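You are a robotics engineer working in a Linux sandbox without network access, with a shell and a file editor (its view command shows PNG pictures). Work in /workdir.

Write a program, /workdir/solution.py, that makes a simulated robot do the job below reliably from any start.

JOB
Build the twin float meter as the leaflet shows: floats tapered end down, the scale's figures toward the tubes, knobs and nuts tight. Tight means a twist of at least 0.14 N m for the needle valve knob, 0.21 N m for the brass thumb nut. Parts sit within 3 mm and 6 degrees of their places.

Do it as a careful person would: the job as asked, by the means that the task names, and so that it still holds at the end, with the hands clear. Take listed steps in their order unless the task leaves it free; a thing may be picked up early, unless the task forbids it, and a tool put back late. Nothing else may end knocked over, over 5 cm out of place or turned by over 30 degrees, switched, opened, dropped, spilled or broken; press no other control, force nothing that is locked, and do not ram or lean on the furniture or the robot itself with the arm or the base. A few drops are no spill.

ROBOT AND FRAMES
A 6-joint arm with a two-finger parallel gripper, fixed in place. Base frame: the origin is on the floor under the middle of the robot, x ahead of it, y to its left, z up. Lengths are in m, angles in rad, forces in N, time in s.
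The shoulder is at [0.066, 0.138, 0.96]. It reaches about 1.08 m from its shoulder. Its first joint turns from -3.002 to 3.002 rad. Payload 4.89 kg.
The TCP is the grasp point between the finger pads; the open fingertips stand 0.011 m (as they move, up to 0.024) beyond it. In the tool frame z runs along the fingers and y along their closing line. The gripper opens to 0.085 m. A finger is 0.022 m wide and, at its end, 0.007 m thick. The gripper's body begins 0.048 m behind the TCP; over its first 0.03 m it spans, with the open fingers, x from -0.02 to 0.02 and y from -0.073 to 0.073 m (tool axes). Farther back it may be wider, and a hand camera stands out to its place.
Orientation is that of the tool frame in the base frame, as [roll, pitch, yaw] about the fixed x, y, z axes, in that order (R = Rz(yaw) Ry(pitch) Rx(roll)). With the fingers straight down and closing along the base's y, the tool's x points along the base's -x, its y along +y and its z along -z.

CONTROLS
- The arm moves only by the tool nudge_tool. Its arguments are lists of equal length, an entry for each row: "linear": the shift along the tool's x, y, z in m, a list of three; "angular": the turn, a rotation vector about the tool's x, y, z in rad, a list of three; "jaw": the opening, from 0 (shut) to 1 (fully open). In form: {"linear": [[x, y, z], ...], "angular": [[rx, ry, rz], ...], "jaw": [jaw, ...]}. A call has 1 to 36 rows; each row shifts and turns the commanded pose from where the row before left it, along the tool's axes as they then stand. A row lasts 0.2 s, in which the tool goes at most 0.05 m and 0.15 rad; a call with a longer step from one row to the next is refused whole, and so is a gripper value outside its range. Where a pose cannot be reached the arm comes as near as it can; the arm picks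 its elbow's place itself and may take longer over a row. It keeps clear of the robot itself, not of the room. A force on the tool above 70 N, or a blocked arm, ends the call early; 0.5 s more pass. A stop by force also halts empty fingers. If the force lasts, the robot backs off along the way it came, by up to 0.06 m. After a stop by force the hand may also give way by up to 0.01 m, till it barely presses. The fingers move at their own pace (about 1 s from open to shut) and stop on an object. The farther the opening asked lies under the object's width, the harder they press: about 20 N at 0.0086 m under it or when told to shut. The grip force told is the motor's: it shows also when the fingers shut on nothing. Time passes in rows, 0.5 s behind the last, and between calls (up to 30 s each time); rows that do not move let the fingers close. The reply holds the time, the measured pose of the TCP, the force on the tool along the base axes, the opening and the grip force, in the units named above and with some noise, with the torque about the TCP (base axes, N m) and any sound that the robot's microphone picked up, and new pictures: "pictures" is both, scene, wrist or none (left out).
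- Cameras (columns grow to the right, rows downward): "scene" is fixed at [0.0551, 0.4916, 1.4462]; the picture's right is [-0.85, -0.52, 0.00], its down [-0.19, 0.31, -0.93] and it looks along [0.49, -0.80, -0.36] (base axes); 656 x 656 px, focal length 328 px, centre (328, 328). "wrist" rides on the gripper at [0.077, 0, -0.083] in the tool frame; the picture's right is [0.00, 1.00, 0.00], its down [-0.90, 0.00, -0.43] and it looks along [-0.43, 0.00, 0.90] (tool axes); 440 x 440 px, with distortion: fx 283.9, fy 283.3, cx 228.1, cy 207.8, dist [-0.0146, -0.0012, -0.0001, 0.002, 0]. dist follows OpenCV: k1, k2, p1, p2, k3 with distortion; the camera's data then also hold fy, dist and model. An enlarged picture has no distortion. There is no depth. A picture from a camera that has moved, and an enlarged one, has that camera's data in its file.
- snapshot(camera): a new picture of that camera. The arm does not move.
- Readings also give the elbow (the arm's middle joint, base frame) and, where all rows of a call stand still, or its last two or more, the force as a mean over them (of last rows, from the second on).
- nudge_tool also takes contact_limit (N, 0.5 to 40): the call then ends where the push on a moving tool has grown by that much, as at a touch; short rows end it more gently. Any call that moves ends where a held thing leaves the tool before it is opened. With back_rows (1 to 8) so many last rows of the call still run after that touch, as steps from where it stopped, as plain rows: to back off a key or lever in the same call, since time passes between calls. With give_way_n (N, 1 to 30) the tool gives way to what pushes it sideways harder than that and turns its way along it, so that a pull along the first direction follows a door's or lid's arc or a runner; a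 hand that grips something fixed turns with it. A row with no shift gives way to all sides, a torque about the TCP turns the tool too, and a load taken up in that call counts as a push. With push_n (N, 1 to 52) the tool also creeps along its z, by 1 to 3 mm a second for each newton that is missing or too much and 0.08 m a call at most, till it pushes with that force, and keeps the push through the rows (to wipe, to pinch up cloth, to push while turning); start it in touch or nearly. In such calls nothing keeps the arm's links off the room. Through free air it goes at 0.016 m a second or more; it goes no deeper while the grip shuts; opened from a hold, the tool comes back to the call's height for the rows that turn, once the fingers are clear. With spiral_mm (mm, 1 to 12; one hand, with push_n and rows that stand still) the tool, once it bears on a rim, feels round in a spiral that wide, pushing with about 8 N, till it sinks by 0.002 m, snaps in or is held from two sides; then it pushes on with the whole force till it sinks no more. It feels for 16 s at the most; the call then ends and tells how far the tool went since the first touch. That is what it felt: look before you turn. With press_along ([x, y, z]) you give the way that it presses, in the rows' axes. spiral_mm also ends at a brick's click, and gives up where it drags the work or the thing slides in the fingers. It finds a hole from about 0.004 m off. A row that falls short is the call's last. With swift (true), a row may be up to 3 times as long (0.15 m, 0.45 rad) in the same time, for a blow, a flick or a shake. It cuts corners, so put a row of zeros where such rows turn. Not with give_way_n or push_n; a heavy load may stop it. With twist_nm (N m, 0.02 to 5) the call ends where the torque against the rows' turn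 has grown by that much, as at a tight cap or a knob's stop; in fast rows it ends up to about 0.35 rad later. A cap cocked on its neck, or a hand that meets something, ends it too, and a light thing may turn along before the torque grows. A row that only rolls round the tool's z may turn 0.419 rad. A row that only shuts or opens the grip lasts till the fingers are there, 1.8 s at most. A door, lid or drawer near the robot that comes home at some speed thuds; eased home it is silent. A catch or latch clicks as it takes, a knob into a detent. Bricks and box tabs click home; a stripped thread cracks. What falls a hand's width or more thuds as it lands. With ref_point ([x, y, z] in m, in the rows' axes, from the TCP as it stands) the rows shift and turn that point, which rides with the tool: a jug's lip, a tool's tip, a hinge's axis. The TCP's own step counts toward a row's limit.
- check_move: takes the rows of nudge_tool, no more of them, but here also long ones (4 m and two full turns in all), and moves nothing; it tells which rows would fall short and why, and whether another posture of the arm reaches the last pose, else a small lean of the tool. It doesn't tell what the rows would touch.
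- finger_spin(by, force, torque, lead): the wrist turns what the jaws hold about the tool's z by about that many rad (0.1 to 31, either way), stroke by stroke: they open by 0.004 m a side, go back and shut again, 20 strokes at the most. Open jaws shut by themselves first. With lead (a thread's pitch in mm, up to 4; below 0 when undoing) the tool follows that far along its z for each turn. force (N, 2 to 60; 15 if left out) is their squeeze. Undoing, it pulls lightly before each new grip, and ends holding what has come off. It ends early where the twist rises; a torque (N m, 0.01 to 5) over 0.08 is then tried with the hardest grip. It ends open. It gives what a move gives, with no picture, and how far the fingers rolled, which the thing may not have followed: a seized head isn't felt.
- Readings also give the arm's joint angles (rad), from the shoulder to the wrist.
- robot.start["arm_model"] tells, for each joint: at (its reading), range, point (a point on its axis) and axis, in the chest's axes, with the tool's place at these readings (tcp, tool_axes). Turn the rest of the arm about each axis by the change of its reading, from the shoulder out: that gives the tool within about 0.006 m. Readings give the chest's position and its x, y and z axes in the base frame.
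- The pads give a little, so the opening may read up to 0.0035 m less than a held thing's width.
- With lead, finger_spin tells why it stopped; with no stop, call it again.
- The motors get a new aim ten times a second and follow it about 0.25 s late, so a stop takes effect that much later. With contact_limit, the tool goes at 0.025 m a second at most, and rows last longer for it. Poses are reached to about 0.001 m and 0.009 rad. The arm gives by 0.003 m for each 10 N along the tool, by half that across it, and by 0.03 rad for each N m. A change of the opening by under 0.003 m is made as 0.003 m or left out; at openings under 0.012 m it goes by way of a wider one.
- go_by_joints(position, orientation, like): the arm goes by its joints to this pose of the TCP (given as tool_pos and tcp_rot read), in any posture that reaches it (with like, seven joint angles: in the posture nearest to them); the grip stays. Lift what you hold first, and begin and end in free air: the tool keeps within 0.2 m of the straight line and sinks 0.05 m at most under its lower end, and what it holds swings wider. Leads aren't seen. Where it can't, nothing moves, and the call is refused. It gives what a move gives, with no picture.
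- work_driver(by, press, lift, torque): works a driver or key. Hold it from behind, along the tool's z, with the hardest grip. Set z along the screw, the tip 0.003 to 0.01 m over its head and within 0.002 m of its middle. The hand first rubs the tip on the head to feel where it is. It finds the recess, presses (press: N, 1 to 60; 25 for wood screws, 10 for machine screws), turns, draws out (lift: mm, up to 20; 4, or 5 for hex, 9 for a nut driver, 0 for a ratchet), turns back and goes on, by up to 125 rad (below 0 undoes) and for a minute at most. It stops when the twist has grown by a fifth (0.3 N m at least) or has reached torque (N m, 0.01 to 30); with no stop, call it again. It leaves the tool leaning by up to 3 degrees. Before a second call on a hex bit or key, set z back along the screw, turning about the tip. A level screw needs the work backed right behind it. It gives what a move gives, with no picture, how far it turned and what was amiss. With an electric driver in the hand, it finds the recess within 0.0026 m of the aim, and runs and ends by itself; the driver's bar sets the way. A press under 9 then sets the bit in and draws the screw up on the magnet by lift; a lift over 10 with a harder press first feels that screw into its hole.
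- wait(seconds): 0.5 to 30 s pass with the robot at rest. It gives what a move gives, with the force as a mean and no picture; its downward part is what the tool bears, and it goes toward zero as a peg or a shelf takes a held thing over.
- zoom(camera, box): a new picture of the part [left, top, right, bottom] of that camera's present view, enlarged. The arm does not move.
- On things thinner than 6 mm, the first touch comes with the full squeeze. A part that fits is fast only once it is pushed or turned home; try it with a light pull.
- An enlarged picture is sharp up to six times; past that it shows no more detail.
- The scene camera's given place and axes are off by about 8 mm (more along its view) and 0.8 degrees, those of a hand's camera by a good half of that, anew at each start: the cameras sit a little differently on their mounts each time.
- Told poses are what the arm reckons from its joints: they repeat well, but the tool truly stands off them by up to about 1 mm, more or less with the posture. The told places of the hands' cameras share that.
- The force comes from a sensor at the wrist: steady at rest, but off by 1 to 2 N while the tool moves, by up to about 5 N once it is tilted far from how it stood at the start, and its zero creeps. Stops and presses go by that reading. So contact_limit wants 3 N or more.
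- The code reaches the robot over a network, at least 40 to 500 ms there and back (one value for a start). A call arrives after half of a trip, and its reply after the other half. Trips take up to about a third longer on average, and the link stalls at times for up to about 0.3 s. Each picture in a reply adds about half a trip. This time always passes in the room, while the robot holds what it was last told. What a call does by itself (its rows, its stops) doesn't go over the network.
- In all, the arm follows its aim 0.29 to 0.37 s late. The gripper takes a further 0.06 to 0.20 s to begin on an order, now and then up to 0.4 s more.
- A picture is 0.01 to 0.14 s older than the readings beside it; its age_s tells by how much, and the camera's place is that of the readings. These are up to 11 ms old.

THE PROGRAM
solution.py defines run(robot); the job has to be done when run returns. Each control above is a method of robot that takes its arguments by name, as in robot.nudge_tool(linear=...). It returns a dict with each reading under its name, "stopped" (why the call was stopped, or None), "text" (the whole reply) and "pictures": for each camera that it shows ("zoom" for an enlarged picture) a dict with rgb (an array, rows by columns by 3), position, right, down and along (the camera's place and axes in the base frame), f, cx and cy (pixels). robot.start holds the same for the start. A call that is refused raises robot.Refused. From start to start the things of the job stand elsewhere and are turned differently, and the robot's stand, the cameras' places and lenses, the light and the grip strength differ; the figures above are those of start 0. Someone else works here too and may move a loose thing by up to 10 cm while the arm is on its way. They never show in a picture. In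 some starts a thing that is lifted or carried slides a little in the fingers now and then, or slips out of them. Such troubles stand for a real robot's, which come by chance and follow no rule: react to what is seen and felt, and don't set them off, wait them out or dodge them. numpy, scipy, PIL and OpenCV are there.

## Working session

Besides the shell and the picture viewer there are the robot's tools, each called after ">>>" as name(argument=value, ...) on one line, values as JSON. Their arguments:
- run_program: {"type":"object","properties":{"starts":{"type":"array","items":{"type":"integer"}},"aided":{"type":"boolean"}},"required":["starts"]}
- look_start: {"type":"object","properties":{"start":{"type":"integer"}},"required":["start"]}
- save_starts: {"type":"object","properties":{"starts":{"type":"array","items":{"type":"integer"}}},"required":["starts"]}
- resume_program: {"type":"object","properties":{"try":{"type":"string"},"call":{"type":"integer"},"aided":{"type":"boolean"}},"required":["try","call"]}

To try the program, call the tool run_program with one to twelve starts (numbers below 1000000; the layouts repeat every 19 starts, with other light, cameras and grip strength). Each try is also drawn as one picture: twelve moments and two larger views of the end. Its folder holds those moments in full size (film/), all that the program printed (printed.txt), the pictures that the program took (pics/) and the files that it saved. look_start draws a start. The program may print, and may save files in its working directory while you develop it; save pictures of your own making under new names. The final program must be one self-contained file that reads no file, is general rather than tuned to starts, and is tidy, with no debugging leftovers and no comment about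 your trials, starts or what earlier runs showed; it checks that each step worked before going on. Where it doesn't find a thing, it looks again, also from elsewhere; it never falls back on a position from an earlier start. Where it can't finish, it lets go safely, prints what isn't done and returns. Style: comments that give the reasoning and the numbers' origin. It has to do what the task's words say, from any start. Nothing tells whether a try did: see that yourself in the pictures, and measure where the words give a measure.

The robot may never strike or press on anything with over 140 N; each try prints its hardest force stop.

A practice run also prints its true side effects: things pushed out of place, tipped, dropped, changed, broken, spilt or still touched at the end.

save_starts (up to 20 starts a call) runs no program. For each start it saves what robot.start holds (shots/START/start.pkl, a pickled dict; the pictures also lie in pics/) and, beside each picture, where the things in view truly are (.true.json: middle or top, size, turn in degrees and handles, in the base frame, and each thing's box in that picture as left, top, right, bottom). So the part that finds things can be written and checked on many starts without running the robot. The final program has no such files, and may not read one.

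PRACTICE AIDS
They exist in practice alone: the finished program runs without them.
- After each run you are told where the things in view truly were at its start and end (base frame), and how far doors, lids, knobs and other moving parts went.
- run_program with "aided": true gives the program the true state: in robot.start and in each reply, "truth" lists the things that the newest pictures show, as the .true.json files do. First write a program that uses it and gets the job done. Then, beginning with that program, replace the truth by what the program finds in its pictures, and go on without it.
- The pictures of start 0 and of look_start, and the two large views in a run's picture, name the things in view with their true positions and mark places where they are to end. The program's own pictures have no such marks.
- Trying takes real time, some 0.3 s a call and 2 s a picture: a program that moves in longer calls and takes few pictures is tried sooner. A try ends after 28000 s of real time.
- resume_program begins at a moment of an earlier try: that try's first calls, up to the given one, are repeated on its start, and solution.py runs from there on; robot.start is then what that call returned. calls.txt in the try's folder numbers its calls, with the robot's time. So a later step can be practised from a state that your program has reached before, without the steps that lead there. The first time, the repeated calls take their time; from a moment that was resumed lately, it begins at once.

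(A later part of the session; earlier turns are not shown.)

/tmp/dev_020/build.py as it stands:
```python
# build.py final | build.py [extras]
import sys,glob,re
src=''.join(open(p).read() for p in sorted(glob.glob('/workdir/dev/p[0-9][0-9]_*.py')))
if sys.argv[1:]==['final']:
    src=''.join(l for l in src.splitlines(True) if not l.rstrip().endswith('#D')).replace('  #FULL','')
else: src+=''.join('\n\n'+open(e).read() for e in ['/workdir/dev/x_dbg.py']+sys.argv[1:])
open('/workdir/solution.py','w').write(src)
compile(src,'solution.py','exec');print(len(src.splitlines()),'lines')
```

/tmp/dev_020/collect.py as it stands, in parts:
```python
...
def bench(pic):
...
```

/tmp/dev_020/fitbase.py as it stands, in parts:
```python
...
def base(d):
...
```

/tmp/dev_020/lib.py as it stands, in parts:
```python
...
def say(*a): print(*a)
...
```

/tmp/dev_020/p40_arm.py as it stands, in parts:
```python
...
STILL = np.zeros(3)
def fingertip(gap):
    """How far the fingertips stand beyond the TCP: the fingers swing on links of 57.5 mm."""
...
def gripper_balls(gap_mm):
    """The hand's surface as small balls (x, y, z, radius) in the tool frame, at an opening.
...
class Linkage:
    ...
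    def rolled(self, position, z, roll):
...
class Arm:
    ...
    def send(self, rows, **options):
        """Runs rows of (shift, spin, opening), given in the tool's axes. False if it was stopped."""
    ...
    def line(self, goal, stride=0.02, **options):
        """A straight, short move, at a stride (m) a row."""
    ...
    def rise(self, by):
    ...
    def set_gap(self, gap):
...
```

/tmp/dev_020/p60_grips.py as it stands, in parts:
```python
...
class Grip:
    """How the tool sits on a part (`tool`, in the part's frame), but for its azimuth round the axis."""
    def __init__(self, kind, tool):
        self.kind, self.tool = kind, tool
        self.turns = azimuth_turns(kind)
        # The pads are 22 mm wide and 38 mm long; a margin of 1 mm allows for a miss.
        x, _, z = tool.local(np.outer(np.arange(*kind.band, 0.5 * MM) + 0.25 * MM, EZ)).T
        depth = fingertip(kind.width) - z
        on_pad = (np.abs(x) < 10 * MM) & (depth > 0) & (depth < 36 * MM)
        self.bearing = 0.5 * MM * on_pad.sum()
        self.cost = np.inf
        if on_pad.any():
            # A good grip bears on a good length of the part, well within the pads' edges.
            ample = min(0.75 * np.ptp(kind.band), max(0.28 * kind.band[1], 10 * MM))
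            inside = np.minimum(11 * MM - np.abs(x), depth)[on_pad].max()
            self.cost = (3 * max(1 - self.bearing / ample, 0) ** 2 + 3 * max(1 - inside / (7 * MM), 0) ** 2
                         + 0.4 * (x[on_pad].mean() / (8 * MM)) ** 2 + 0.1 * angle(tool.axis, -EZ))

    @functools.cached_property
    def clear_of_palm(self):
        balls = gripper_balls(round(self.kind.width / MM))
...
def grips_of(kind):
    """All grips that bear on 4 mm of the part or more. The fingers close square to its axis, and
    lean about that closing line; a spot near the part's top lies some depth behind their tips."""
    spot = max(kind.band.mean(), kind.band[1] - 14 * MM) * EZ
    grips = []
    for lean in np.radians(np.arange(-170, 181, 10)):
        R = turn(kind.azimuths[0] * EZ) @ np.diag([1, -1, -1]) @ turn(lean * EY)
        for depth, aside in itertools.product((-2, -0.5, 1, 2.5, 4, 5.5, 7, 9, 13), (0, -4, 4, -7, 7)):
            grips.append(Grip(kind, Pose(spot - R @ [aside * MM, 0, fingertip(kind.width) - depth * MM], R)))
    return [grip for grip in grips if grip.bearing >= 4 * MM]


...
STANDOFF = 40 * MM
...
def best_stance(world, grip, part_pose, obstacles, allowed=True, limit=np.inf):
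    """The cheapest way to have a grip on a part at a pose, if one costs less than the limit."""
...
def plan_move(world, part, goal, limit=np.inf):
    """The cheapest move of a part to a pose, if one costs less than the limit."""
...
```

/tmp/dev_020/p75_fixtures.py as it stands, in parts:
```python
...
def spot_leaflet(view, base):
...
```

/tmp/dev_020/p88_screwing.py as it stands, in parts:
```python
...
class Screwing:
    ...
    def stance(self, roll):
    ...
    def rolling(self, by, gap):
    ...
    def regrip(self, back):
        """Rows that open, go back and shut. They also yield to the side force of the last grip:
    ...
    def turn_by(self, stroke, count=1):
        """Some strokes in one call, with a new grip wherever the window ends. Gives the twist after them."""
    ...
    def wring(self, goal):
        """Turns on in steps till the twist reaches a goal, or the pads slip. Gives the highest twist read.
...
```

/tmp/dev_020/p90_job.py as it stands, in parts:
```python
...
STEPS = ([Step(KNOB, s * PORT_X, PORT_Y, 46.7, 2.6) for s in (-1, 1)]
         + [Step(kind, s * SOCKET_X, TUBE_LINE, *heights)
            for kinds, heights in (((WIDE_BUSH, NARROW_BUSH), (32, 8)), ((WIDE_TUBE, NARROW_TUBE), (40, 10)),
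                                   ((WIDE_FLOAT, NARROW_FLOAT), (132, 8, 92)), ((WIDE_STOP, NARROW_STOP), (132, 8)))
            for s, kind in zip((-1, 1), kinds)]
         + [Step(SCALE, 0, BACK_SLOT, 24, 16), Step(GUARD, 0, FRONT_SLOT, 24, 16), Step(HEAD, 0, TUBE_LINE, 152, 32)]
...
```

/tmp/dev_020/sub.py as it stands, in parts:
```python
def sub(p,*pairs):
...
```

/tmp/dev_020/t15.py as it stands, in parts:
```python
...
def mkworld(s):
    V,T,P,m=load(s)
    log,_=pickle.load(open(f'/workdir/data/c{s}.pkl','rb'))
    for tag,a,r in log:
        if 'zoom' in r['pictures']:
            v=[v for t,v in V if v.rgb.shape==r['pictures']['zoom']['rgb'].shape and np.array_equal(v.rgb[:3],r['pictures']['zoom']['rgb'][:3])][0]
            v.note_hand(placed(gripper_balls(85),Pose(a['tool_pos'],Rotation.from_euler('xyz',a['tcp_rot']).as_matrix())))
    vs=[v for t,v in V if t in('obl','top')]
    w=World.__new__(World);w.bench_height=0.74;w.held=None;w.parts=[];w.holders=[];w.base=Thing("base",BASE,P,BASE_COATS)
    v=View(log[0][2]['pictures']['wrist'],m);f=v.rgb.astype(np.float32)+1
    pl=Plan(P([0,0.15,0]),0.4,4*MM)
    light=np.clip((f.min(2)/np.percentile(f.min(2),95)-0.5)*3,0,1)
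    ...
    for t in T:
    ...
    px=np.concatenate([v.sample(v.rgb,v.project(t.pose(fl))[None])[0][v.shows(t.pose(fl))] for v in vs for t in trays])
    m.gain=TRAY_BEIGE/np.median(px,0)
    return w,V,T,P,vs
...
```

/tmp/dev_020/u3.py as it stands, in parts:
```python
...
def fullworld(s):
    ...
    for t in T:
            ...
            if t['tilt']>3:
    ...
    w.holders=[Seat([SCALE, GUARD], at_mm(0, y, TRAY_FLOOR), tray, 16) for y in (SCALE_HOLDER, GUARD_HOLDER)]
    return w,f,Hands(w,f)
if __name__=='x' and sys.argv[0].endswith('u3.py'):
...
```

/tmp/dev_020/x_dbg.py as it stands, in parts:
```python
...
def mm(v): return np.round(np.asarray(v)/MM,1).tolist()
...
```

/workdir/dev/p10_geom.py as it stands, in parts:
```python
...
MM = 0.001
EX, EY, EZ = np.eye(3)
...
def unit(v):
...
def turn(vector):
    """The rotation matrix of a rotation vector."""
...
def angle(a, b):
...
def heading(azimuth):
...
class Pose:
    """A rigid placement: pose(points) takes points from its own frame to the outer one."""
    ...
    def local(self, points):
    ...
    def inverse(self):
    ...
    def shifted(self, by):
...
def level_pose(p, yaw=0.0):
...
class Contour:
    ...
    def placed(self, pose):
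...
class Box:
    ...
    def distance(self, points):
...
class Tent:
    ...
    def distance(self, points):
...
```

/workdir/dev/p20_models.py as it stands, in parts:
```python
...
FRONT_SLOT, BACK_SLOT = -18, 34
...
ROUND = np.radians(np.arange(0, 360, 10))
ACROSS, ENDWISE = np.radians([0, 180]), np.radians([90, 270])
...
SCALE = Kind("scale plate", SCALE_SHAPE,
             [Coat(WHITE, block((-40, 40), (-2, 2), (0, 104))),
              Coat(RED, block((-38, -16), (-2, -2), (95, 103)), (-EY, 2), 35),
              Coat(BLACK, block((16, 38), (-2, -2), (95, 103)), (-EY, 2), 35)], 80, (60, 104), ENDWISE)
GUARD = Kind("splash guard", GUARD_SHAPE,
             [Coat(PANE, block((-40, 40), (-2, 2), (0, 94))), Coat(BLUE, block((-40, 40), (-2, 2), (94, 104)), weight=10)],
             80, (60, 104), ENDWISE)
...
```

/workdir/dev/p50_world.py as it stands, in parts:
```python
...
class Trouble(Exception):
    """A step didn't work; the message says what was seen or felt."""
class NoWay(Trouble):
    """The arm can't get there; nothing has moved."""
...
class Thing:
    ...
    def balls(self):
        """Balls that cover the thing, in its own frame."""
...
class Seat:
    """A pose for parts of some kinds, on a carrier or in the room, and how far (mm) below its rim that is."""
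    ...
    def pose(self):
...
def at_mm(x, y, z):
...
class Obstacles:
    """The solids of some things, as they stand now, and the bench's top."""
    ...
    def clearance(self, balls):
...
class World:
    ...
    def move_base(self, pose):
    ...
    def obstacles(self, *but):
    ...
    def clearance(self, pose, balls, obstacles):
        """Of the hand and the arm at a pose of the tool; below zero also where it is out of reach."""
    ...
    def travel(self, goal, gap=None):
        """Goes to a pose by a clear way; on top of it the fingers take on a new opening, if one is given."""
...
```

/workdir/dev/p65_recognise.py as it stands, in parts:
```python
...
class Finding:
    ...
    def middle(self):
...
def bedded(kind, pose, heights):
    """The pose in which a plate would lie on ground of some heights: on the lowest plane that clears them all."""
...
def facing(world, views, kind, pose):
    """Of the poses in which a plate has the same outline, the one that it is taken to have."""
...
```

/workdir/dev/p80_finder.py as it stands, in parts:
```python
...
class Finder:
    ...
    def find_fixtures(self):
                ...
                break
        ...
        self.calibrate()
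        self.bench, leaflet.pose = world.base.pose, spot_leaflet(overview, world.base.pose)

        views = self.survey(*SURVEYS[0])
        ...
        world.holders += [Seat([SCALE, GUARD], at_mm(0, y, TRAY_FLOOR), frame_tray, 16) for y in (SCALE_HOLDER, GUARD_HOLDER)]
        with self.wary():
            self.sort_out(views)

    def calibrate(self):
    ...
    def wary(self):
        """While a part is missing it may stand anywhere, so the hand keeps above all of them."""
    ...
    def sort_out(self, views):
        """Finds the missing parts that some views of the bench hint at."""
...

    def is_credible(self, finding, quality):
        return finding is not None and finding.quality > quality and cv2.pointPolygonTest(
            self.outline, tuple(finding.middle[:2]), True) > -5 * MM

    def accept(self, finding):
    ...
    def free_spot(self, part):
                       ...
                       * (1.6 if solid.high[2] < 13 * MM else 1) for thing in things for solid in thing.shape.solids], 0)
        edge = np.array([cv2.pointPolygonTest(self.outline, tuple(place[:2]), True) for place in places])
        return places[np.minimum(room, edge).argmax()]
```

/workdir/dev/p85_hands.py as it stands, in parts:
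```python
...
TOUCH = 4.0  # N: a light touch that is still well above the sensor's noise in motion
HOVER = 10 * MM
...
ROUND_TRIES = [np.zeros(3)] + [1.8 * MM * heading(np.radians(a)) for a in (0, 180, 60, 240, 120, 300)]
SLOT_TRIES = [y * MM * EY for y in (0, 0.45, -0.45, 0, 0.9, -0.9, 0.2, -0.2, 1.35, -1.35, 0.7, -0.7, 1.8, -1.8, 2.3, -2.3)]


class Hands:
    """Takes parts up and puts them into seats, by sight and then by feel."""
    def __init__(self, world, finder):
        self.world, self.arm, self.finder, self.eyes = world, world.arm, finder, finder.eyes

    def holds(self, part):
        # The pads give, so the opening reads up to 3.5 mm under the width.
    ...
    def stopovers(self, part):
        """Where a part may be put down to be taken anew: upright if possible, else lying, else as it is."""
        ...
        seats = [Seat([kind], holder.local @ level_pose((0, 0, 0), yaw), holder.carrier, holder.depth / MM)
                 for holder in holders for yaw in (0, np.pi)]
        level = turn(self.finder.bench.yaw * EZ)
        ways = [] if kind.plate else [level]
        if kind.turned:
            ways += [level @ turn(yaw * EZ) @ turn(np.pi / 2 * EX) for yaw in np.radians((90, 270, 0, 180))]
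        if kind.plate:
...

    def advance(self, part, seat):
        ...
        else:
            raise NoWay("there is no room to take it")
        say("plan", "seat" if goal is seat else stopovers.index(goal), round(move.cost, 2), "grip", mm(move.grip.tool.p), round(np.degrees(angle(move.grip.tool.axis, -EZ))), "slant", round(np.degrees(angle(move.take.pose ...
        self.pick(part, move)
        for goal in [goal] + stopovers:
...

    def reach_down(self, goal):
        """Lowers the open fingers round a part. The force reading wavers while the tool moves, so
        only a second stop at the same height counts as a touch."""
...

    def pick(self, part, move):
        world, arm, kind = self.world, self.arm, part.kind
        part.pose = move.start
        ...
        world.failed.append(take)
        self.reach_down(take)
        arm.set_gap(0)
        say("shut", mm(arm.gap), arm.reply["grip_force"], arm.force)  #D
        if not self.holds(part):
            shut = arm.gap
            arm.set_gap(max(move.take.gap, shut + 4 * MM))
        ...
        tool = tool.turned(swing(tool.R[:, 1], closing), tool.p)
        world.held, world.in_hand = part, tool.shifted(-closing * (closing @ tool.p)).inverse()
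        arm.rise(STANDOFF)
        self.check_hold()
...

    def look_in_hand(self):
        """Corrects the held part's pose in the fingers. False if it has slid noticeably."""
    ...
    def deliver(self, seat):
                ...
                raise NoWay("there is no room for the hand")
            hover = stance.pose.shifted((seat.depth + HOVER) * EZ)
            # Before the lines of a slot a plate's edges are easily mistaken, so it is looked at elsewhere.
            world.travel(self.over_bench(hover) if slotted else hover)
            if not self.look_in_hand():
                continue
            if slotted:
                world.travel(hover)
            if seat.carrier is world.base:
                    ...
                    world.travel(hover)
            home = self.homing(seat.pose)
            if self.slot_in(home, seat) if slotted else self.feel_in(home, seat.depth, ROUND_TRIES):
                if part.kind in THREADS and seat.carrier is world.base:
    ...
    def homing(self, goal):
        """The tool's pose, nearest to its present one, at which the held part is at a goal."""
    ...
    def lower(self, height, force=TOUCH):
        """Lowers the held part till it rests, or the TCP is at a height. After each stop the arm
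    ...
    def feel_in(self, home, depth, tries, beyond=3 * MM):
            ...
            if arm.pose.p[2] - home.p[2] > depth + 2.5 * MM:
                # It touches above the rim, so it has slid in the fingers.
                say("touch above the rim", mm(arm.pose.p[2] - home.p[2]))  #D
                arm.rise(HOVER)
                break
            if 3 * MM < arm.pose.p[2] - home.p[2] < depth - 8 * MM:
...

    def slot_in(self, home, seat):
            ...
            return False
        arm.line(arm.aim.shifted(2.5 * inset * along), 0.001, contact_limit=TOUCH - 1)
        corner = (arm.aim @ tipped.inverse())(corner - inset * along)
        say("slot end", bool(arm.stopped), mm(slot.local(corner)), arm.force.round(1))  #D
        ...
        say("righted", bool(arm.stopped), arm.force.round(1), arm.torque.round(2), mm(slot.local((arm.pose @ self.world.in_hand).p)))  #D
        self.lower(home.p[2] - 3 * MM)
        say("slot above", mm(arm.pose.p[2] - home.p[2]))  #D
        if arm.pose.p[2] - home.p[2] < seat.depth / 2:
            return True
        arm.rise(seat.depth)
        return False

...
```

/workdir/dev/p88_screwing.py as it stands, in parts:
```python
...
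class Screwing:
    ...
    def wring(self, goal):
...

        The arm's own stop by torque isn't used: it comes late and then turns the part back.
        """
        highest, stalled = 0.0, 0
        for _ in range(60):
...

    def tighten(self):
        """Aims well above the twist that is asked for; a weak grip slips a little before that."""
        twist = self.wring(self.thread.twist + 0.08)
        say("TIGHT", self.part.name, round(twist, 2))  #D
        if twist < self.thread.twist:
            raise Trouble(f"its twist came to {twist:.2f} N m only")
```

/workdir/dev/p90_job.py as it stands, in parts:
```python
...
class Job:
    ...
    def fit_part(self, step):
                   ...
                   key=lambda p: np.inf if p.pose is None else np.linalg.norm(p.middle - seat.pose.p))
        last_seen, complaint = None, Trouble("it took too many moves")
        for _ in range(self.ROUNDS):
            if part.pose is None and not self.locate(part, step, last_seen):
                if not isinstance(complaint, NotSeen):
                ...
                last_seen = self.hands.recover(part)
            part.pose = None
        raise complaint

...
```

```bash
cd /workdir; grep -h "slot end" runs/01*/log.txt | cut -c1-120 | awk '{print $5,$6,$7,$8}' | sort | uniq -c | sort -k2,2 | head -60; grep -h -A3 "slot end False" runs/01*/log.txt | grep -v "  lower" | cut -c1-140 | head -30; grep -h -B3 -A3 "touch above" runs/01[5-9]*/log.txt | grep -v "  lower"| cut -c1-150 | head -50
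```

```text
      1 False [44.0, 0.2, 10.0]
      1 False [44.1, -2.0, 9.8]
      1 False [44.1, 0.0, 9.8]
      1 False [44.1, 0.1, 10.1]
      1 False [44.1, 0.2, 10.2]
      1 False [44.2, 0.2, 9.9]
      1 False [44.2, 0.3, 9.8]
      1 False [44.2, 2.3, 10.0]
      1 False [44.3, -0.0, 9.7]
      1 False [44.3, -2.9, 10.0]
      1 False [44.3, 0.1, 9.6]
      1 False [44.3, 0.1, 9.7]
      1 False [44.4, -0.6, 10.0]
      1 False [44.4, 0.8, 9.8]
      1 False [44.5, -0.2, 10.5]
      1 False [44.5, 0.1, 10.0]
      1 False [44.5, 2.9, 13.1]
      1 False [44.9, 0.9, 13.2]
      2 False [44.3, 0.3, 9.9]
      1 True [39.0, 1.4, 10.3]
      1 True [39.1, 0.0, 9.2]
      1 True [39.4, 0.4, 10.3]
      1 True [39.5, 0.0, 10.5]
      1 True [39.5, 0.5, 9.6]
      1 True [39.5, 0.6, 9.8]
      1 True [39.5, 2.5, 9.9]
      1 True [39.6, -0.3, 9.6]
      1 True [39.6, 0.1, 9.0]
      1 True [39.6, 0.2, 9.6]
      1 True [39.6, 0.4, 9.4]
      1 True [39.6, 0.5, 9.9]
      1 True [39.7, -0.0, 10.0]
      1 True [39.7, 0.3, 9.8]
      1 True [39.7, 0.4, 10.2]
      1 True [39.7, 0.8, 9.9]
      1 True [39.8, 0.2, 9.6]
      1 True [39.8, 0.4, 9.9]
      1 True [39.8, 0.5, 9.8]
      1 True [39.9, -0.3, 10.1]
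      1 True [39.9, -0.4, 10.3]
      1 True [39.9, 0.3, 10.1]
      1 True [40.1, -1.0, 12.4]
      1 True [40.1, 0.1, 9.9]
      1 True [40.1, 0.4, 10.1]
      1 True [40.1, 0.8, 9.6]
      1 True [40.2, 0.4, 10.3]
      1 True [40.3, 0.2, 10.3]
      1 True [40.3, 0.2, 9.5]
      1 True [40.4, 0.3, 9.9]
   744  386 slot end False [44.5, -0.2, 10.5] [1.4 0.7 0.2]
   747  387 righted False [0.5 0.  0.5] [ 0.04  0.06 -0.01] [4.2, -0.5, 11.0]
   750  388 slot above -2.7
--
   891  467 slot end False [44.2, 2.3, 10.0] [1.1 0.3 0.6]
   894  468 righted False [3.  2.  1.7] [ 0.01  0.26 -0.03] [4.4, 2.2, 10.7]
--
  1282  756 slot end False [44.3, -2.9, 10.0] [ 1.3  1.  -0.3]
  1285  757 righted False [-0.4  0.2 -0.5] [ 0.02 -0.01  0.01] [4.4, -2.7, 10.0]
--
  1392  516 slot end False [44.2, 0.2, 9.9] [ 0.9  0.8 -0.4]
  1395  517 righted False [-0.8 -0.8 -1. ] [ 0.13 -0.13 -0.03] [3.6, 0.6, 9.7]
--
  1451  541 slot end False [44.3, 0.3, 9.9] [-0.4  1.7  0.4]
  1454  542 righted False [-0.6 -1.  -0.4] [ 0.02 -0.19 -0.06] [3.2, 0.3, 9.9]
--
  1517  570 slot end False [44.0, 0.2, 10.0] [0.1 1.1 0.4]
  1520  571 righted False [-0.3 -0.8 -0.2] [ 0.   -0.16 -0.05] [3.5, -0.2, 9.9]
--
  1576  595 slot end False [44.1, 0.2, 10.2] [0.4 0.8 0.7]
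  1579  596 righted False [-0.5 -0.3  0.2] [ 0.04 -0.12 -0.02] [4.2, 0.3, 10.1]
--
  1637  620 slot end False [44.1, 0.0, 9.8] [-0.5  1.1  0.5]
  1639  621 righted False [-1.1  0.6 -0.5] [ 0.06 -0.07 -0.05] [3.7, 0.4, 9.5]
--
  1697  645 slot end False [44.3, 0.1, 9.7] [ 0.1  1.1 -0.3]
  1700  646 righted False [-1.  -0.5  0.1] [ 0.13 -0.12 -0.03] [3.5, 0.3, 9.2]
--
  1756  670 slot end False [44.3, 0.1, 9.6] [0.  0.5 0.1]
  1759  671 righted False [-0.4 -0.7 -0.1] [ 0.04 -0.16 -0.04] [4.0, 0.3, 9.0]
   921  550 inhand 0.42 64 0.65 False [1.0, 0.5, 2.1] [ 0.1  0.5 -0.7] gap 79.6
   925  553 inhand 0.68 68 0.68 True [-0.4, 0.1, -0.3] [ 0.  -0.3 -0.1] gap 79.6
   932  557 touch above the rim 10.3
   937  561 inhand 0.57 66 0.57 True [-0.7, -0.4, -0.7] [-0.  -0.7 -0. ] gap 79.6
   944  565 touch above the rim 9.8
   949  569 inhand 0.61 68 0.61 True [0.7, 0.0, 0.5] [-0.   0.5  0. ] gap 79.6
   955  573 touch above the rim 10.4
   961  577 inhand 0.66 68 0.66 True [-0.0, 0.1, 0.1] [ 0.   0.1 -0. ] gap 79.6
   967  581 touch above the rim 10.3
   972  585 inhand 0.66 66 0.66 True [-0.2, 0.1, -0.1] [-0.  -0.1  0. ] gap 79.6
   978  589 touch above the rim 10.0
   980  590 TROUBLE it doesn't go into its place []
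   985  594 inhand 0.51 69 0.73 False [1.0, 0.5, 1.5] [0.1 1.1 0.2] gap 79.6
   992  598 touch above the rim 10.6
   997  602 inhand 0.58 67 0.7 False [0.7, 0.4, 2.7] [-0.3  1.3 -0.2] gap 79.6
  1002  605 inhand 0.64 71 0.64 True [1.0, 0.1, 0.9] [ 0.   1.  -0.1] gap 79.6
```

```bash
cd /workdir; grep -c "slot end False" runs/01*/log.txt | grep -v ":0"; grep -h -A4 "slot end False" runs/01*/log.txt | grep -E "slot (end|above)" | cut -c1-100; f=$(grep -l "1392  516 slot end" runs/*/log.txt); echo $f; awk '$1>1290 && $1<1470' $f | cut -c1-150
```

```text
runs/013_start13/log.txt:2
runs/013_start3/log.txt:1
runs/014_start4/log.txt:12
runs/019_start12/log.txt:1
runs/019_start8/log.txt:4
   744  386 slot end False [44.5, -0.2, 10.5] [1.4 0.7 0.2]
   750  388 slot above -2.7
   891  467 slot end False [44.2, 2.3, 10.0] [1.1 0.3 0.6]
   897  470 slot above 0.6
  1282  756 slot end False [44.3, -2.9, 10.0] [ 1.3  1.  -0.3]
  1288  759 slot above 0.4
  1392  516 slot end False [44.2, 0.2, 9.9] [ 0.9  0.8 -0.4]
  1398  519 slot above -0.0
  1451  541 slot end False [44.3, 0.3, 9.9] [-0.4  1.7  0.4]
  1458  544 slot above -0.1
  1517  570 slot end False [44.0, 0.2, 10.0] [0.1 1.1 0.4]
  1524  573 slot above -0.0
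  1576  595 slot end False [44.1, 0.2, 10.2] [0.4 0.8 0.7]
  1583  598 slot above -0.2
  1637  620 slot end False [44.1, 0.0, 9.8] [-0.5  1.1  0.5]
  1643  623 slot above -0.3
  1697  645 slot end False [44.3, 0.1, 9.7] [ 0.1  1.1 -0.3]
  1703  648 slot above -0.1
  1756  670 slot end False [44.3, 0.1, 9.6] [0.  0.5 0.1]
  1762  673 slot above -0.2
  1821  699 slot end False [44.3, 0.3, 9.9] [0.  0.3 0.4]
  1828  702 slot above 0.0
  1880  724 slot end False [44.1, 0.1, 10.1] [-0.3 -0.2 -0.1]
  1887  727 slot above 0.2
  1939  749 slot end False [44.5, 0.1, 10.0] [0.6 0.4 0.6]
  1946  752 slot above -0.0
  2004  778 slot end False [44.2, 0.3, 9.8] [-0.2 -1.  -0.8]
  2010  781 slot above 0.1
  2075  811 slot end False [44.4, -0.6, 10.0] [1.1 0.  0. ]
  2082  814 slot above -0.3
  1012  610 slot end False [44.3, -0.0, 9.7] [-0.1  0.3 -2.3]
  1017  613 slot above 4.8
  1271  502 slot end False [44.4, 0.8, 9.8] [ 1.5 -0.5  0.3]
  1277  505 slot above -0.3
  1405  584 slot end False [44.5, 2.9, 13.1] [ 1.1 -0.5  0.4]
  1409  586 slot above 13.1
  1783  823 slot end False [44.9, 0.9, 13.2] [ 1.1 -0.1 -0.1]
  1787  825 slot above 13.2
  1890  894 slot end False [44.1, -2.0, 9.8] [ 0.9 -0.7  0. ]
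  1895  896 slot above -2.2
runs/014_start4/log.txt
  1296  475 inspect 2 ['narrow float stop q1.68 c0.89 s0.00 e0.79 n309 at [-60.0, -160.0, 11.0] tilt 90']
  1296  475 plan seat 4.8 grip [16.6, 0.0, 27.9] 50 slant 40
  1306  478 hover narrow float stop q1.66 c0.93 s0.03 e0.76 n145 at [-60.0, -160.0, 11.0] tilt 90 [0.0, -0.2, 0.0]
  1312  481 shut 22.3 39.3 [-0.2  0.7  1.7]
  1315  483 inhand 0.83 100 [0.84, 0.84, 0.84, 0.84, 0.84] True [0.0, -0.1, -0.0] [ 0.   0.2 -0.1] gap 22.3
  1325  486 inhand 0.87 46 [0.88, 0.87, 0.74, 0.1, 0.65] True [-0.1, 0.8, -0.0] [ 0.   0.1 -0.1] gap 22.3
  1325  487 base [0.3, 1.1, 0.0] 0.0 0.81 157
  1330  489   lower False 3.1 [-0.6  0.7  2.2] [-0.18  0.04 -0.11] [0.0, 0.0, 0.0]
  1331  490   lower False 3.1 [-0.4  1.2  2.7] [-0.23  0.05 -0.13] [0.0, 0.0, 0.0]
  1331  490 feel [0.0, 0.0, 0.0] above 0.1 off [-0.3, -0.3, 0.1]
  1335  493 mounted 1 narrow float stop q1.00 c0.28 s0.11 e0.84 n84 at [22.0, 8.0, 142.0] tilt 0 [0.3, -0.3, 0.1]
  1343  496 base [-0.2, -0.9, 0.0] -0.02 0.75 187
  1351  500 mounted 2 narrow float stop q1.71 c0.89 s0.00 e0.82 n258 at [22.0, 8.0, 142.0] tilt 0 [0.2, 0.2, 0.2]
  1351  500 forced examine 0.2
  1351  500 ===== scale plate
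  1351  500 plan seat 0.43 grip [-0.0, -1.6, 98.9] 10 slant 10
  1355  502 hover scale plate q1.62 c0.88 s0.00 e0.74 n75 at [277.0, 16.0, 56.0] tilt 0 [0.1, -0.1, -0.0]
  1362  505 shut 79.9 38.2 [-0.2  0.3  0.5]
  1373  509 inhand 0.87 87 [0.92, 0.22, 0.35, 0.42, 0.36] True [0.5, -0.1, 0.1] [-0.1  0.1  0.1] gap 79.9
  1376  511 inhand 0.92 87 [0.93, 0.23, 0.34, 0.42, 0.4] True [-0.2, 0.0, 0.0] [-0.1  0.  -0. ] gap 79.9
  1389  515   lower True 0.1 [-0.3 -0.2  0.2] [ 0.02 -0.06  0.  ] [0.2, 0.2, 0.1]
  1389  515 feel [0.0, 0.0, 0.0] above 0.1 off [0.6, 0.1, 0.1]
  1392  516 slot end False [44.2, 0.2, 9.9] [ 0.9  0.8 -0.4]
  1395  517 righted False [-0.8 -0.8 -1. ] [ 0.13 -0.13 -0.03] [3.6, 0.6, 9.7]
  1397  518   lower False 3.0 [-0.6  0.3  1.1] [-0.06 -0.09 -0.01] [0.0, 0.0, 0.0]
  1398  519   lower False 3.0 [-0.7  0.   0.9] [-0.05 -0.1   0.  ] [0.0, 0.0, 0.0]
  1398  519 slot above -0.0
  1408  525 inspect 2 ['scale plate q1.46 c0.84 s0.00 e0.62 n169 at [280.0, 15.0, 56.0] tilt 0']
  1408  525 plan seat 0.43 grip [-0.0, -1.6, 98.9] 10 slant 10
  1415  527 hover scale plate q1.67 c0.88 s0.00 e0.80 n75 at [280.0, 15.0, 56.0] tilt 0 [-0.3, -0.0, -0.0]
  1421  530 shut 79.9 38.5 [-0.7  0.2  0.3]
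  1433  534 inhand 0.92 87 [0.92, 0.24, 0.37, 0.36, 0.36] True [0.1, -0.3, 0.0] [-0.1  0.1 -0.2] gap 79.9
  1435  536 inhand 0.92 86 [0.93, 0.24, 0.3, 0.42, 0.4] True [-0.1, 0.0, 0.0] [0. 0. 0.] gap 79.9
  1448  540   lower True 0.1 [-0.9  0.6  0.4] [-0.08 -0.15 -0.01] [0.1, -0.1, 0.1]
  1448  540 feel [0.0, 0.0, 0.0] above 0.1 off [0.2, -0.4, 0.1]
  1451  541 slot end False [44.3, 0.3, 9.9] [-0.4  1.7  0.4]
  1454  542 righted False [-0.6 -1.  -0.4] [ 0.02 -0.19 -0.06] [3.2, 0.3, 9.9]
  1456  543   lower False 3.0 [-0.6  0.1  1.1] [-0.02 -0.05 -0.01] [0.0, 0.0, 0.0]
  1458  544   lower False 2.9 [-0.8 -0.1  1.2] [-0.01 -0.02 -0.02] [0.0, 0.0, 0.0]
  1458  544 slot above -0.1
  1468  550 inspect 2 ['scale plate q1.46 c0.85 s0.00 e0.61 n169 at [280.0, 15.0, 56.0] tilt 0']
  1468  550 plan seat 0.43 grip [-0.0, -1.6, 98.9] 10 slant 10
```

```bash
cd /workdir; rm -rf /tmp/dev_021; cp -r dev /tmp/dev_021; cat > /tmp/e1.py <<'EOF'
exec(open('/workdir/dev/sub.py').read())
sub('p90_job.py',
("""        last_seen, complaint = None, Trouble("it took too many moves")
""","""        last_seen, complaint = None, Trouble("it took too many moves")
        world.attitude = world.base.pose.R
"""),
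("""            part.pose = None
        raise complaint""","""            world.attitude, part.pose = part.pose.R, None
        raise complaint"""))
sub('p80_finder.py',
("""        self.bench, leaflet.pose = world.base.pose, spot_leaflet(overview, world.base.pose)
""","""        self.bench, world.attitude = world.base.pose, world.base.pose.R
        leaflet.pose = spot_leaflet(overview, self.bench)
"""),
("""    def is_credible(self, finding, quality):
        return finding is not None and finding.quality > quality and cv2.pointPolygonTest(
            self.outline, tuple(finding.middle[:2]), True) > -5 * MM
""","""    def margin(self, place):
        \"\"\"How far a place is within the bench's edge.\"\"\"
        return cv2.pointPolygonTest(self.outline, tuple(place[:2]), True)

    def is_credible(self, finding, quality):
        return finding is not None and finding.quality > quality and self.margin(finding.middle) > -5 * MM
"""),
("""        edge = np.array([cv2.pointPolygonTest(self.outline, tuple(place[:2]), True) for place in places])
        return places[np.minimum(room, edge).argmax()]""",
"""        return places[np.minimum(room, [self.margin(place) for place in places]).argmax()]"""))
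sub('p88_screwing.py',
("""        The arm's own stop by torque isn't used: it comes late and then turns the part back.
        \"\"\"
""","""        The arm's own stop by torque would come late, and so overtighten with a strong grip.
        \"\"\"
"""),
("""    def tighten(self):
        \"\"\"Aims well above the twist that is asked for; a weak grip slips a little before that.\"\"\"
        twist = self.wring(self.thread.twist + 0.08)
        say("TIGHT", self.part.name, round(twist, 2))  #D
        if twist < self.thread.twist:
            raise Trouble(f"its twist came to {twist:.2f} N m only")
""","""    def bears(self, twist):
        \"\"\"Whether a quick stroke meets a twist. After its stop the arm turns back a little.\"\"\"
        self.arm.send(self.regrip(self.arm.linkage.roll(self.arm.aim) - self.low) + [(STILL, STILL, 0)] * 2)
        growth = max(twist - (self.arm.torque[2] - self.rest_twist), 0.02)
        return not self.arm.send(self.rolling(self.high - self.low, 0), twist_nm=growth)

    def tighten(self):
        \"\"\"Aims well above the twist that is asked for. A weak grip slips before that, but its pads
        pass on more in quick strokes than at rest, and each of those takes the part a little farther.\"\"\"
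        twist, enough = self.wring(self.thread.twist + 0.08), self.thread.twist + 0.02
        say("TIGHT", self.part.name, round(twist, 2))  #D
        if twist > enough:
            return
        for _ in range(3 if twist > 0.1 else 0):
            self.turn_by(self.high - self.low, 3)
            tight = self.bears(enough)
            say("BEARS", tight, (self.arm.stopped or "")[:80])  #D
            # Two more strokes make up for the way back.
            self.turn_by(self.high - self.low, 2)
            if tight:
                return
        if twist < self.thread.twist:
            raise Trouble(f"its twist came to {twist:.2f} N m only")
"""))
sub('p20_models.py',
("""(-EY, 2), 35)], 80, (60, 104), ENDWISE)""","""(-EY, 2), 35)], 80, (10, 104), ENDWISE)"""),
("""             80, (60, 104), ENDWISE)""","""             80, (10, 104), ENDWISE)"""))
sub('p60_grips.py',
("""                         + 0.4 * (x[on_pad].mean() / (8 * MM)) ** 2 + 0.1 * angle(tool.axis, -EZ))
""","""                         + 0.4 * (x[on_pad].mean() / (8 * MM)) ** 2 + 0.1 * angle(tool.axis, -EZ))
            # Held low down, a plate leaves the hand little room over a slot.
            self.cost += kind.plate * max(85 * MM - tool.p[2], 0) / (40 * MM)
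"""),
("""    spot = max(kind.band.mean(), kind.band[1] - 14 * MM) * EZ
    grips = []
    for lean in np.radians(np.arange(-170, 181, 10)):
        R = turn(kind.azimuths[0] * EZ) @ np.diag([1, -1, -1]) @ turn(lean * EY)
        for depth, aside in itertools.product((-2, -0.5, 1, 2.5, 4, 5.5, 7, 9, 13), (0, -4, 4, -7, 7)):
            grips.append(Grip(kind, Pose(spot - R @ [aside * MM, 0, fingertip(kind.width) - depth * MM], R)))
""","""    top = max(kind.band.mean(), kind.band[1] - 14 * MM)
    spots = [(top, lean) for lean in range(-170, 181, 10)]
    # A plate that lies may have its top in a corner.
    spots += [(height * MM, s * lean) for height in (70, 50, 25) for lean in range(60, 121, 10) for s in (-1, 1)] * kind.plate
    grips = []
    for height, lean in spots:
        R = turn(kind.azimuths[0] * EZ) @ np.diag([1, -1, -1]) @ turn(np.radians(lean) * EY)
        for depth, aside in itertools.product((-2, -0.5, 0.4, 1, 2.5, 4, 5.5, 7, 9, 13), (0, -4, 4, -7, 7)):
            grips.append(Grip(kind, Pose(height * EZ - R @ [aside * MM, 0, fingertip(kind.width) - depth * MM], R)))
"""))
open('/workdir/dev/p60_grips.py','a').write('''

def plan_shove(world, part, margin):
    """The tool's poses before and after the push with the shut fingertips that frees a part best, or None."""
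    others, itself, hand = world.obstacles(part), Obstacles([part], 0), gripper_balls(0)
    cells = part.pose(part.balls()[:, :3])
    points = np.r_[part.pose(part.kind.hull), cells[part.distance(cells) < 0]]
    low, high = points[:, 2].min(), points[:, 2].max()

    def gaps(shift):
        return others.gaps(np.c_[points + shift + 1.5 * MM * EZ, np.zeros(len(points))])

    def slides(shift):
        # A round part may roll on, so it is never pushed toward an edge nearby.
        return gaps(shift).min() > -MM and margin(part.middle + shift) > min(margin(part.middle), 0.1)

    shifts = []
    for azimuth in ROUND[::2]:
        shifts += list(itertools.takewhile(slides, np.outer(np.arange(5, 46, 5) * MM, heading(azimuth))))[2::3]
    axes = [-EZ] + [turn(0.5 * heading(azimuth)) @ -EZ for azimuth in ROUND[::6]]
    for shift in sorted(shifts, key=lambda shift: np.exp(-gaps(shift) / (10 * MM)).sum()):
        # The shut fingers reach 7 to 13 mm to each side.
        way = unit(shift)
        behind = part.middle - (((part.middle - points) @ way).max() + 15 * MM) * way
        for axis, height, roll in itertools.product(axes, (low + 1.5 * MM, (low + high) / 2), (0, 0.8, -0.8, 1.6, -1.6)):
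            start = world.arm.linkage.rolled(behind - fingertip(0) * axis, axis, roll)
            start = start.shifted((height - start(hand[:, :3])[:, 2].min()) * EZ)
            poses = [start.shifted(t * (shift + 5 * MM * way)) for t in np.linspace(0, 1, 8)]
            if itself.clearance(placed(hand, start)) > MM and all(world.clearance(p, hand, others) > MM for p in poses):
                return start, poses[-1]
    return None
''')
sub('p85_hands.py',
("""SLOT_TRIES = [y * MM * EY for y in (0, 0.45, -0.45, 0, 0.9, -0.9, 0.2, -0.2, 1.35, -1.35, 0.7, -0.7, 1.8, -1.8, 2.3, -2.3)]
""","""SLOT_TRIES = [np.zeros(3)] + [s * y * MM * EY for y in (0.45, 0.9, 0.2, 1.35, 0.7, *np.arange(1.8, 4.6, 0.45)) for s in (1, -1)]
"""),
("""        self.world, self.arm, self.finder, self.eyes = world, world.arm, finder, finder.eyes
""","""        self.world, self.arm, self.finder, self.eyes = world, world.arm, finder, finder.eyes
        self.sag = 0.0  # how much lower the held part is felt to hang than it looks
"""),
("""                 for holder in holders for yaw in (0, np.pi)]
""","""                 for holder in holders for yaw in (0, np.pi)]
        if kind is SCALE:
            # The guard's slot is still free, and the hand can get to it level, as it holds a plate that lay.
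            seats += [Seat([kind], at_mm(0, FRONT_SLOT, 24) @ level_pose((0, 0, 0), yaw), self.world.base, 16) for yaw in (0, np.pi)]
"""),
("""        else:
            raise NoWay("there is no room to take it")
""","""        else:
            self.shove(part)
            return False
"""),
("""    def reach_down(self, goal):
""","""    def shove(self, part):
        \"\"\"Pushes a part that can't be taken where it is toward more room, too lightly to drag the base along.\"\"\"
        stroke = plan_shove(self.world, part, self.finder.margin)
        if stroke is None:
            raise NoWay("there is no room to take it")
        start, end = stroke
        self.world.travel(start.shifted(STANDOFF * EZ), 0)
        self.reach_down(start)
        self.arm.line(end, 0.003, contact_limit=TOUCH + 1)
        say("shove", mm(self.finder.bench.R.T @ (end.p - start.p)), mm(self.arm.pose.p - end.p), self.arm.force.round(1))  #D
        part.pose = part.pose.shifted(self.arm.pose.p - start.p)
        self.arm.rise(STANDOFF)

    def reach_down(self, goal):
"""),
("""    def pick(self, part, move):
""","""    def touch_down(self, take, width):
        \"\"\"Feels for the floor beside a lying plate, and rises only by what the fingertips gain in reach as they shut.\"\"\"
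        gain = (fingertip(self.arm.gap) - fingertip(width)) * take.axis[2]
        free = self.arm.line(take.shifted(-(gain + 3 * MM) * EZ), 0.001, contact_limit=TOUCH)
        say("touch down", free, mm(self.arm.pose.p - take.p), mm(gain), self.arm.force.round(1))  #D
        self.arm.line(take if free else self.arm.aim.shifted(gain * EZ), 0.002)

    def pick(self, part, move):
"""),
("""        self.reach_down(take)
        arm.set_gap(0)
""","""        self.reach_down(take)
        if kind.plate and abs(part.pose.R[2, 1]) > 0.85:
            self.touch_down(take, kind.width)
        arm.set_gap(0)
"""),
("""        world.held, world.in_hand = part, tool.shifted(-closing * (closing @ tool.p)).inverse()
""","""        world.held, world.in_hand, self.sag = part, tool.shifted(-closing * (closing @ tool.p)).inverse(), 0.0
"""),
("""            hover = stance.pose.shifted((seat.depth + HOVER) * EZ)
""","""            hover = stance.pose.shifted((seat.depth + HOVER + max(self.sag, 0)) * EZ)
"""),
("""            if not self.look_in_hand():
                continue
""","""            if not self.look_in_hand():
                self.sag = 0.0
                continue
"""),
("""            home = self.homing(seat.pose)
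""","""            home = self.homing(seat.pose.shifted(self.sag * EZ))
"""),
("""                # It touches above the rim, so it has slid in the fingers.
                say("touch above the rim", mm(arm.pose.p[2] - home.p[2]))  #D
""","""                # It touches above the rim, so it has slid in the fingers.
                say("touch above the rim", mm(arm.pose.p[2] - home.p[2]))  #D
                self.sag += arm.pose.p[2] - home.p[2] - depth
"""),
("""        arm.line(arm.aim.shifted(2.5 * inset * along), 0.001, contact_limit=TOUCH - 1)
""","""        # The holders' slots are open at their ends.
        if seat.carrier is self.world.base and arm.line(arm.aim.shifted(3 * inset * along), 0.001, contact_limit=TOUCH - 1):
            # No end was met, so the corner is still above the rim.
            say("no slot end")  #D
            self.sag -= dip
            arm.rise(seat.depth)
            return False
"""),
("""        if arm.pose.p[2] - home.p[2] < seat.depth / 2:
            return True
        arm.rise(seat.depth)
""","""        if -2.5 * MM < arm.pose.p[2] - home.p[2] < seat.depth / 2:
            return True
        arm.rise(seat.depth)
"""))
EOF
python3 /tmp/e1.py && python3 dev/build.py; cat dev/lib.py | head -20; grep -h "slot above" runs/01*/log.txt | awk '{print $5}' | sort -n | uniq -c | tr '\n' ' '
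```

```text
2678 lines
import glob,pickle,sys,time
for _p in sorted(glob.glob('/workdir/dev/p[0-9][0-9]_*.py')): exec(compile(open(_p).read(),_p,'exec'))
exec(open('/workdir/dev/x_dbg.py').read())
exec(open('/workdir/dev/data.py').read())
KINDS={s.kind.name:s.kind for s in STEPS}
def say(*a): print(*a)
def keep(*a,**k): pass
      1 -2.7       1 -2.4       1 -2.2       1 -0.8       1 -0.5       2 -0.4       4 -0.3       7 -0.2       4 -0.1       4 -0.0       3 0.0       9 0.1       3 0.2       2 0.3       1 0.4       1 0.6       1 0.9       1 4.8       1 5.8       1 13.1       1 13.2 
```

```bash
cd /workdir; cat > /tmp/e2.py <<'EOF'
exec(open('/workdir/dev/sub.py').read())
sub('p85_hands.py',
("""        if kind is SCALE:
            # The guard's slot is still free, and the hand can get to it level, as it holds a plate that lay.
            seats += [Seat([kind], at_mm(0, FRONT_SLOT, 24) @ level_pose((0, 0, 0), yaw), self.world.base, 16) for yaw in (0, np.pi)]
""",""),
("""        self.lower(home.p[2] - 3 * MM)
        say("slot above""","""        self.lower(home.p[2] - 6 * MM)
        say("slot above"""),
("if -2.5 * MM < arm.pose.p[2] - home.p[2] < seat.depth / 2:","if -4 * MM < arm.pose.p[2] - home.p[2] < seat.depth / 2:"))
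sub('p80_finder.py',
("""        with self.wary():
            self.sort_out(views)
""","""        # A scale that has fallen may be stood in the guard's slot, which is still free then, to be taken anew.
        world.holders.append(Seat([SCALE], at_mm(0, FRONT_SLOT, 24), world.base, 16))
        with self.wary():
            self.sort_out(views)
"""))
sub('u3.py',("    return w,f,Hands(w,f)","    w.holders.append(Seat([SCALE], at_mm(0, FRONT_SLOT, 24), w.base, 16))\n    return w,f,Hands(w,f)"))
EOF
python3 /tmp/e2.py; python3 dev/build.py
cat > dev/z1.py <<'EOF'
# random flat plates: can the planner get them home?
import sys;A=sys.argv[1:];sys.argv=['x'];exec(open('dev/u3.py').read())
def say(*a): pass
rng=np.random.default_rng(int(A[0]))
for s in map(int,A[1:]):
  w,f,h=fullworld(s)
  for st in STEPS[:10]:
    part=min((p for p in w.parts if p.kind is st.kind and p.on_base is None),key=lambda p:0);part.on_base=st.end
  w.move_base(w.base.pose)
  for st in STEPS[10:12]:
    part=[p for p in w.parts if p.kind is st.kind][0];home=part.pose;seat=Seat([st.kind],st.release,w.base,st.depth);kind=st.kind
    for trial in range(3):
      while 1:
        t=rng.uniform(0,1);c=home.p*t+(1-t)*w.base.pose.p+np.r_[rng.normal(0,0.05,2),0]
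        R=turn(rng.uniform(0,6.28)*EZ)@turn(rng.choice([-1,1])*np.pi/2*EX)
        part.pose=None;ob=w.obstacles()
        pose=bedded(kind,Pose(c-R@kind.shape.middle,R),ob.tops)
        if abs(pose.R[2,1])>0.93 and pose(kind.shape.middle)[2]<0.775 and f.margin(pose(kind.shape.middle))>0.02: break
      part.pose=facing(w,[],kind,pose) if kind is GUARD else pose
      line=f'{s} {kind.name[:6]} at {np.round(f.bench.local(part.middle)/MM).tolist()} up{-part.pose.R[2,1]:.2f}:';t0=time.time()
      for r in range(6):
        so=h.stopovers(part)
        useful=list(itertools.takewhile(lambda s: np.linalg.norm(s.pose.p - part.pose.p) > 0.03 or angle(s.pose.axis, part.pose.axis) > 0.4, so))
        for goal,limit in [(seat,6)]+[(x,np.inf) for x in useful]+[(seat,np.inf)]:
            m=plan_move(w,part,goal.pose,limit)
            if m.take is not None: break
        else:
            sh=plan_shove(w,part,f.margin)
            if sh is None: line+=' STUCK';break
            d=(sh[1].p-sh[0].p);d=d*(1-5*MM/np.linalg.norm(d));part.pose=None;ob=w.obstacles()
            pose=part.pose=bedded(kind,pose.shifted(d),ob.tops);line+=f' shove{np.linalg.norm(d)/MM:.0f}';continue
        nm='seat' if goal is seat else ('front' if goal.carrier is w.base else 'holder' if goal.carrier else 'flat')
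        line+=f' {nm}({m.cost:.1f} z{m.grip.tool.p[2]/MM:.0f} L{np.degrees(angle(m.grip.tool.axis,-EZ)):.0f} b{m.grip.bearing/MM:.0f})'
        if goal is seat: break
        pose=part.pose=facing(w,[],kind,goal.pose) if kind is GUARD else goal.pose
      else: line+=' LOOP'
      print(line,f't{time.time()-t0:.0f}',flush=True)
    part.on_base=st.end;w.move_base(w.base.pose)
EOF
export OMP_NUM_THREADS=1; (timeout 550 python3 dev/z1.py 0 0 1 2 3 4 > /tmp/z1a.txt 2>&1 &  timeout 550 python3 dev/z1.py 1 5 6 7 8 9 > /tmp/z1b.txt 2>&1; wait); cat /tmp/z1a.txt /tmp/z1b.txt
```

```text
2677 lines
Traceback (most recent call last):
  File "/workdir/dev/z1.py", line 6, in <module>
    w,f,h=fullworld(s)
          ~~~~~~~~~^^^
  File "<string>", line 4, in fullworld
  File "<string>", line 22, in mkworld
NameError: name 'TRAY_BEIGE' is not defined
Traceback (most recent call last):
  File "/workdir/dev/z1.py", line 6, in <module>
    w,f,h=fullworld(s)
          ~~~~~~~~~^^^
  File "<string>", line 4, in fullworld
  File "<string>", line 22, in mkworld
NameError: name 'TRAY_BEIGE' is not defined
```

```bash
cd /workdir; sed -i 's/m.gain=TRAY_BEIGE/m.gain=FURNITURE[0]/' dev/t15.py; ls data | head -30 | tr '\n' ' '; export OMP_NUM_THREADS=1; (timeout 550 python3 dev/z1.py 0 0 1 2 3 4 > /tmp/z1a.txt 2>&1 &  timeout 550 python3 dev/z1.py 1 5 6 7 8 9 > /tmp/z1b.txt 2>&1; wait); cat /tmp/z1a.txt /tmp/z1b.txt
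```

```text
c0.pkl c1.pkl c10.pkl c11.pkl c12.pkl c13.pkl c14.pkl c15.pkl c16.pkl c17.pkl c18.pkl c2.pkl c3.pkl c4.pkl c5.pkl c6.pkl c7.pkl c8.pkl c9.pkl calib.pkl colours.pkl 0 scale  at [135.0, 27.0, 19.0] up0.99: flat(4.8 z70 L90 b20) front(10.9 z85 L80 b6) seat(4.5 z102 L0 b16) t46
0 scale  at [139.0, 90.0, 17.0] up-0.99: front(4.9 z85 L70 b21) holder(1.1 z93 L10 b24) seat(0.7 z89 L10 b28) t56
0 scale  at [120.0, 84.0, 18.0] up-0.99: flat(5.8 z57 L90 b20) front(10.8 z85 L80 b6) holder(1.1 z93 L10 b24) seat(0.7 z89 L10 b28) t35
0 splash at [244.0, 4.0, 22.0] up1.00: seat(3.4 z94 L50 b24) t1
0 splash at [232.0, -20.0, 22.0] up1.00: seat(5.1 z66 L60 b22) t0
0 splash at [137.0, 38.0, 20.0] up0.99: seat(3.9 z96 L50 b19) t0
Traceback (most recent call last):
  File "/workdir/dev/z1.py", line 6, in <module>
    w,f,h=fullworld(s)
          ~~~~~~~~~^^^
  File "<string>", line 4, in fullworld
TypeError: 'numpy.ndarray' object is not callable
5 scale  at [412.0, 18.0, 10.0] up0.99: flat(5.7 z25 L90 b20) front(10.9 z85 L80 b6) seat(4.5 z102 L0 b16) t20
5 scale  at [103.0, 87.0, 12.0] up-0.99: front(8.1 z70 L70 b14) holder(1.1 z93 L10 b24) seat(0.7 z89 L10 b28) t22
5 scale  at [187.0, 60.0, 18.0] up-0.97: front(6.6 z64 L60 b16) holder(1.1 z93 L10 b24) seat(0.7 z89 L10 b28) t41
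5 splash at [149.0, 16.0, 13.0] up0.99: flat(6.8 z25 L90 b20) seat(10.9 z85 L80 b6) t35
5 splash at [206.0, -60.0, 22.0] up1.00: seat(5.1 z70 L60 b21) t0
5 splash at [225.0, 18.0, 22.0] up1.00: seat(4.6 z100 L50 b18) t0
Traceback (most recent call last):
  File "/workdir/dev/z1.py", line 6, in <module>
    w,f,h=fullworld(s)
          ~~~~~~~~~^^^
  File "<string>", line 4, in fullworld
TypeError: 'numpy.ndarray' object is not callable
```

```bash
cd /workdir; sed -i 's/        R=turn(rng.uniform(0,6.28)\*EZ)/        Q=turn(rng.uniform(0,6.28)*EZ)/; s/Pose(c-R@kind.shape.middle,R)/Pose(c-Q@kind.shape.middle,Q)/' dev/z1.py; cat > /tmp/z2.py <<'EOF'
import sys;sys.argv=['x'];exec(open('dev/u3.py').read())
w,f,h=fullworld(0)
for st in STEPS[:10]:
    part=min((p for p in w.parts if p.kind is st.kind and p.on_base is None),key=lambda p:0);part.on_base=st.end
w.move_base(w.base.pose)
part=[p for p in w.parts if p.kind is SCALE][0];so=h.stopovers(part)
for s in so: print(mm(f.bench.local(s.pose.p)),s.pose.R[2].round(1))
part.pose=so[-4].pose;ob=w.obstacles(part)
for gi in range(len(so)-4):
  goal=so[gi];res=[]
  for g in grips_of(SCALE):
    L=np.degrees(angle(g.tool.axis,-EZ))
    if not 75<L<105: continue
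    for al in np.eye(2,dtype=bool):
        a=best_stance(w,g,part.pose,ob,al)
        if a.pose is None: continue
        b=best_stance(w,g,goal.pose,ob,al)
        if b.pose is not None: res.append((round(g.cost+a.cost+b.cost,1),round(L),round(g.cost,1),round(a.cost,1),round(b.cost,1),round(g.bearing/MM),mm(g.tool.p)))
  print(gi,sorted(res)[:6])
EOF
OMP_NUM_THREADS=1 python3 /tmp/z2.py
```

```text
[239.4, 85.1, 4.0] [0. 0. 1.]
[239.4, 85.1, 4.0] [0. 0. 1.]
[0.0, -18.0, 24.0] [0. 0. 1.]
[0.0, -18.0, 24.0] [0. 0. 1.]
[52.0, -160.0, 2.0] [ 0. -1.  0.]
[-52.0, -160.0, 2.0] [ 0. -1.  0.]
[-0.0, -212.0, 2.0] [ 0. -1.  0.]
[-0.0, -108.0, 2.0] [ 0. -1.  0.]
0 []
1 []
2 [(np.float64(10.9), 80, np.float64(4.7), np.float64(1.2), np.float64(4.9), 6, [0.0, 13.6, 85.3])]
3 []
```

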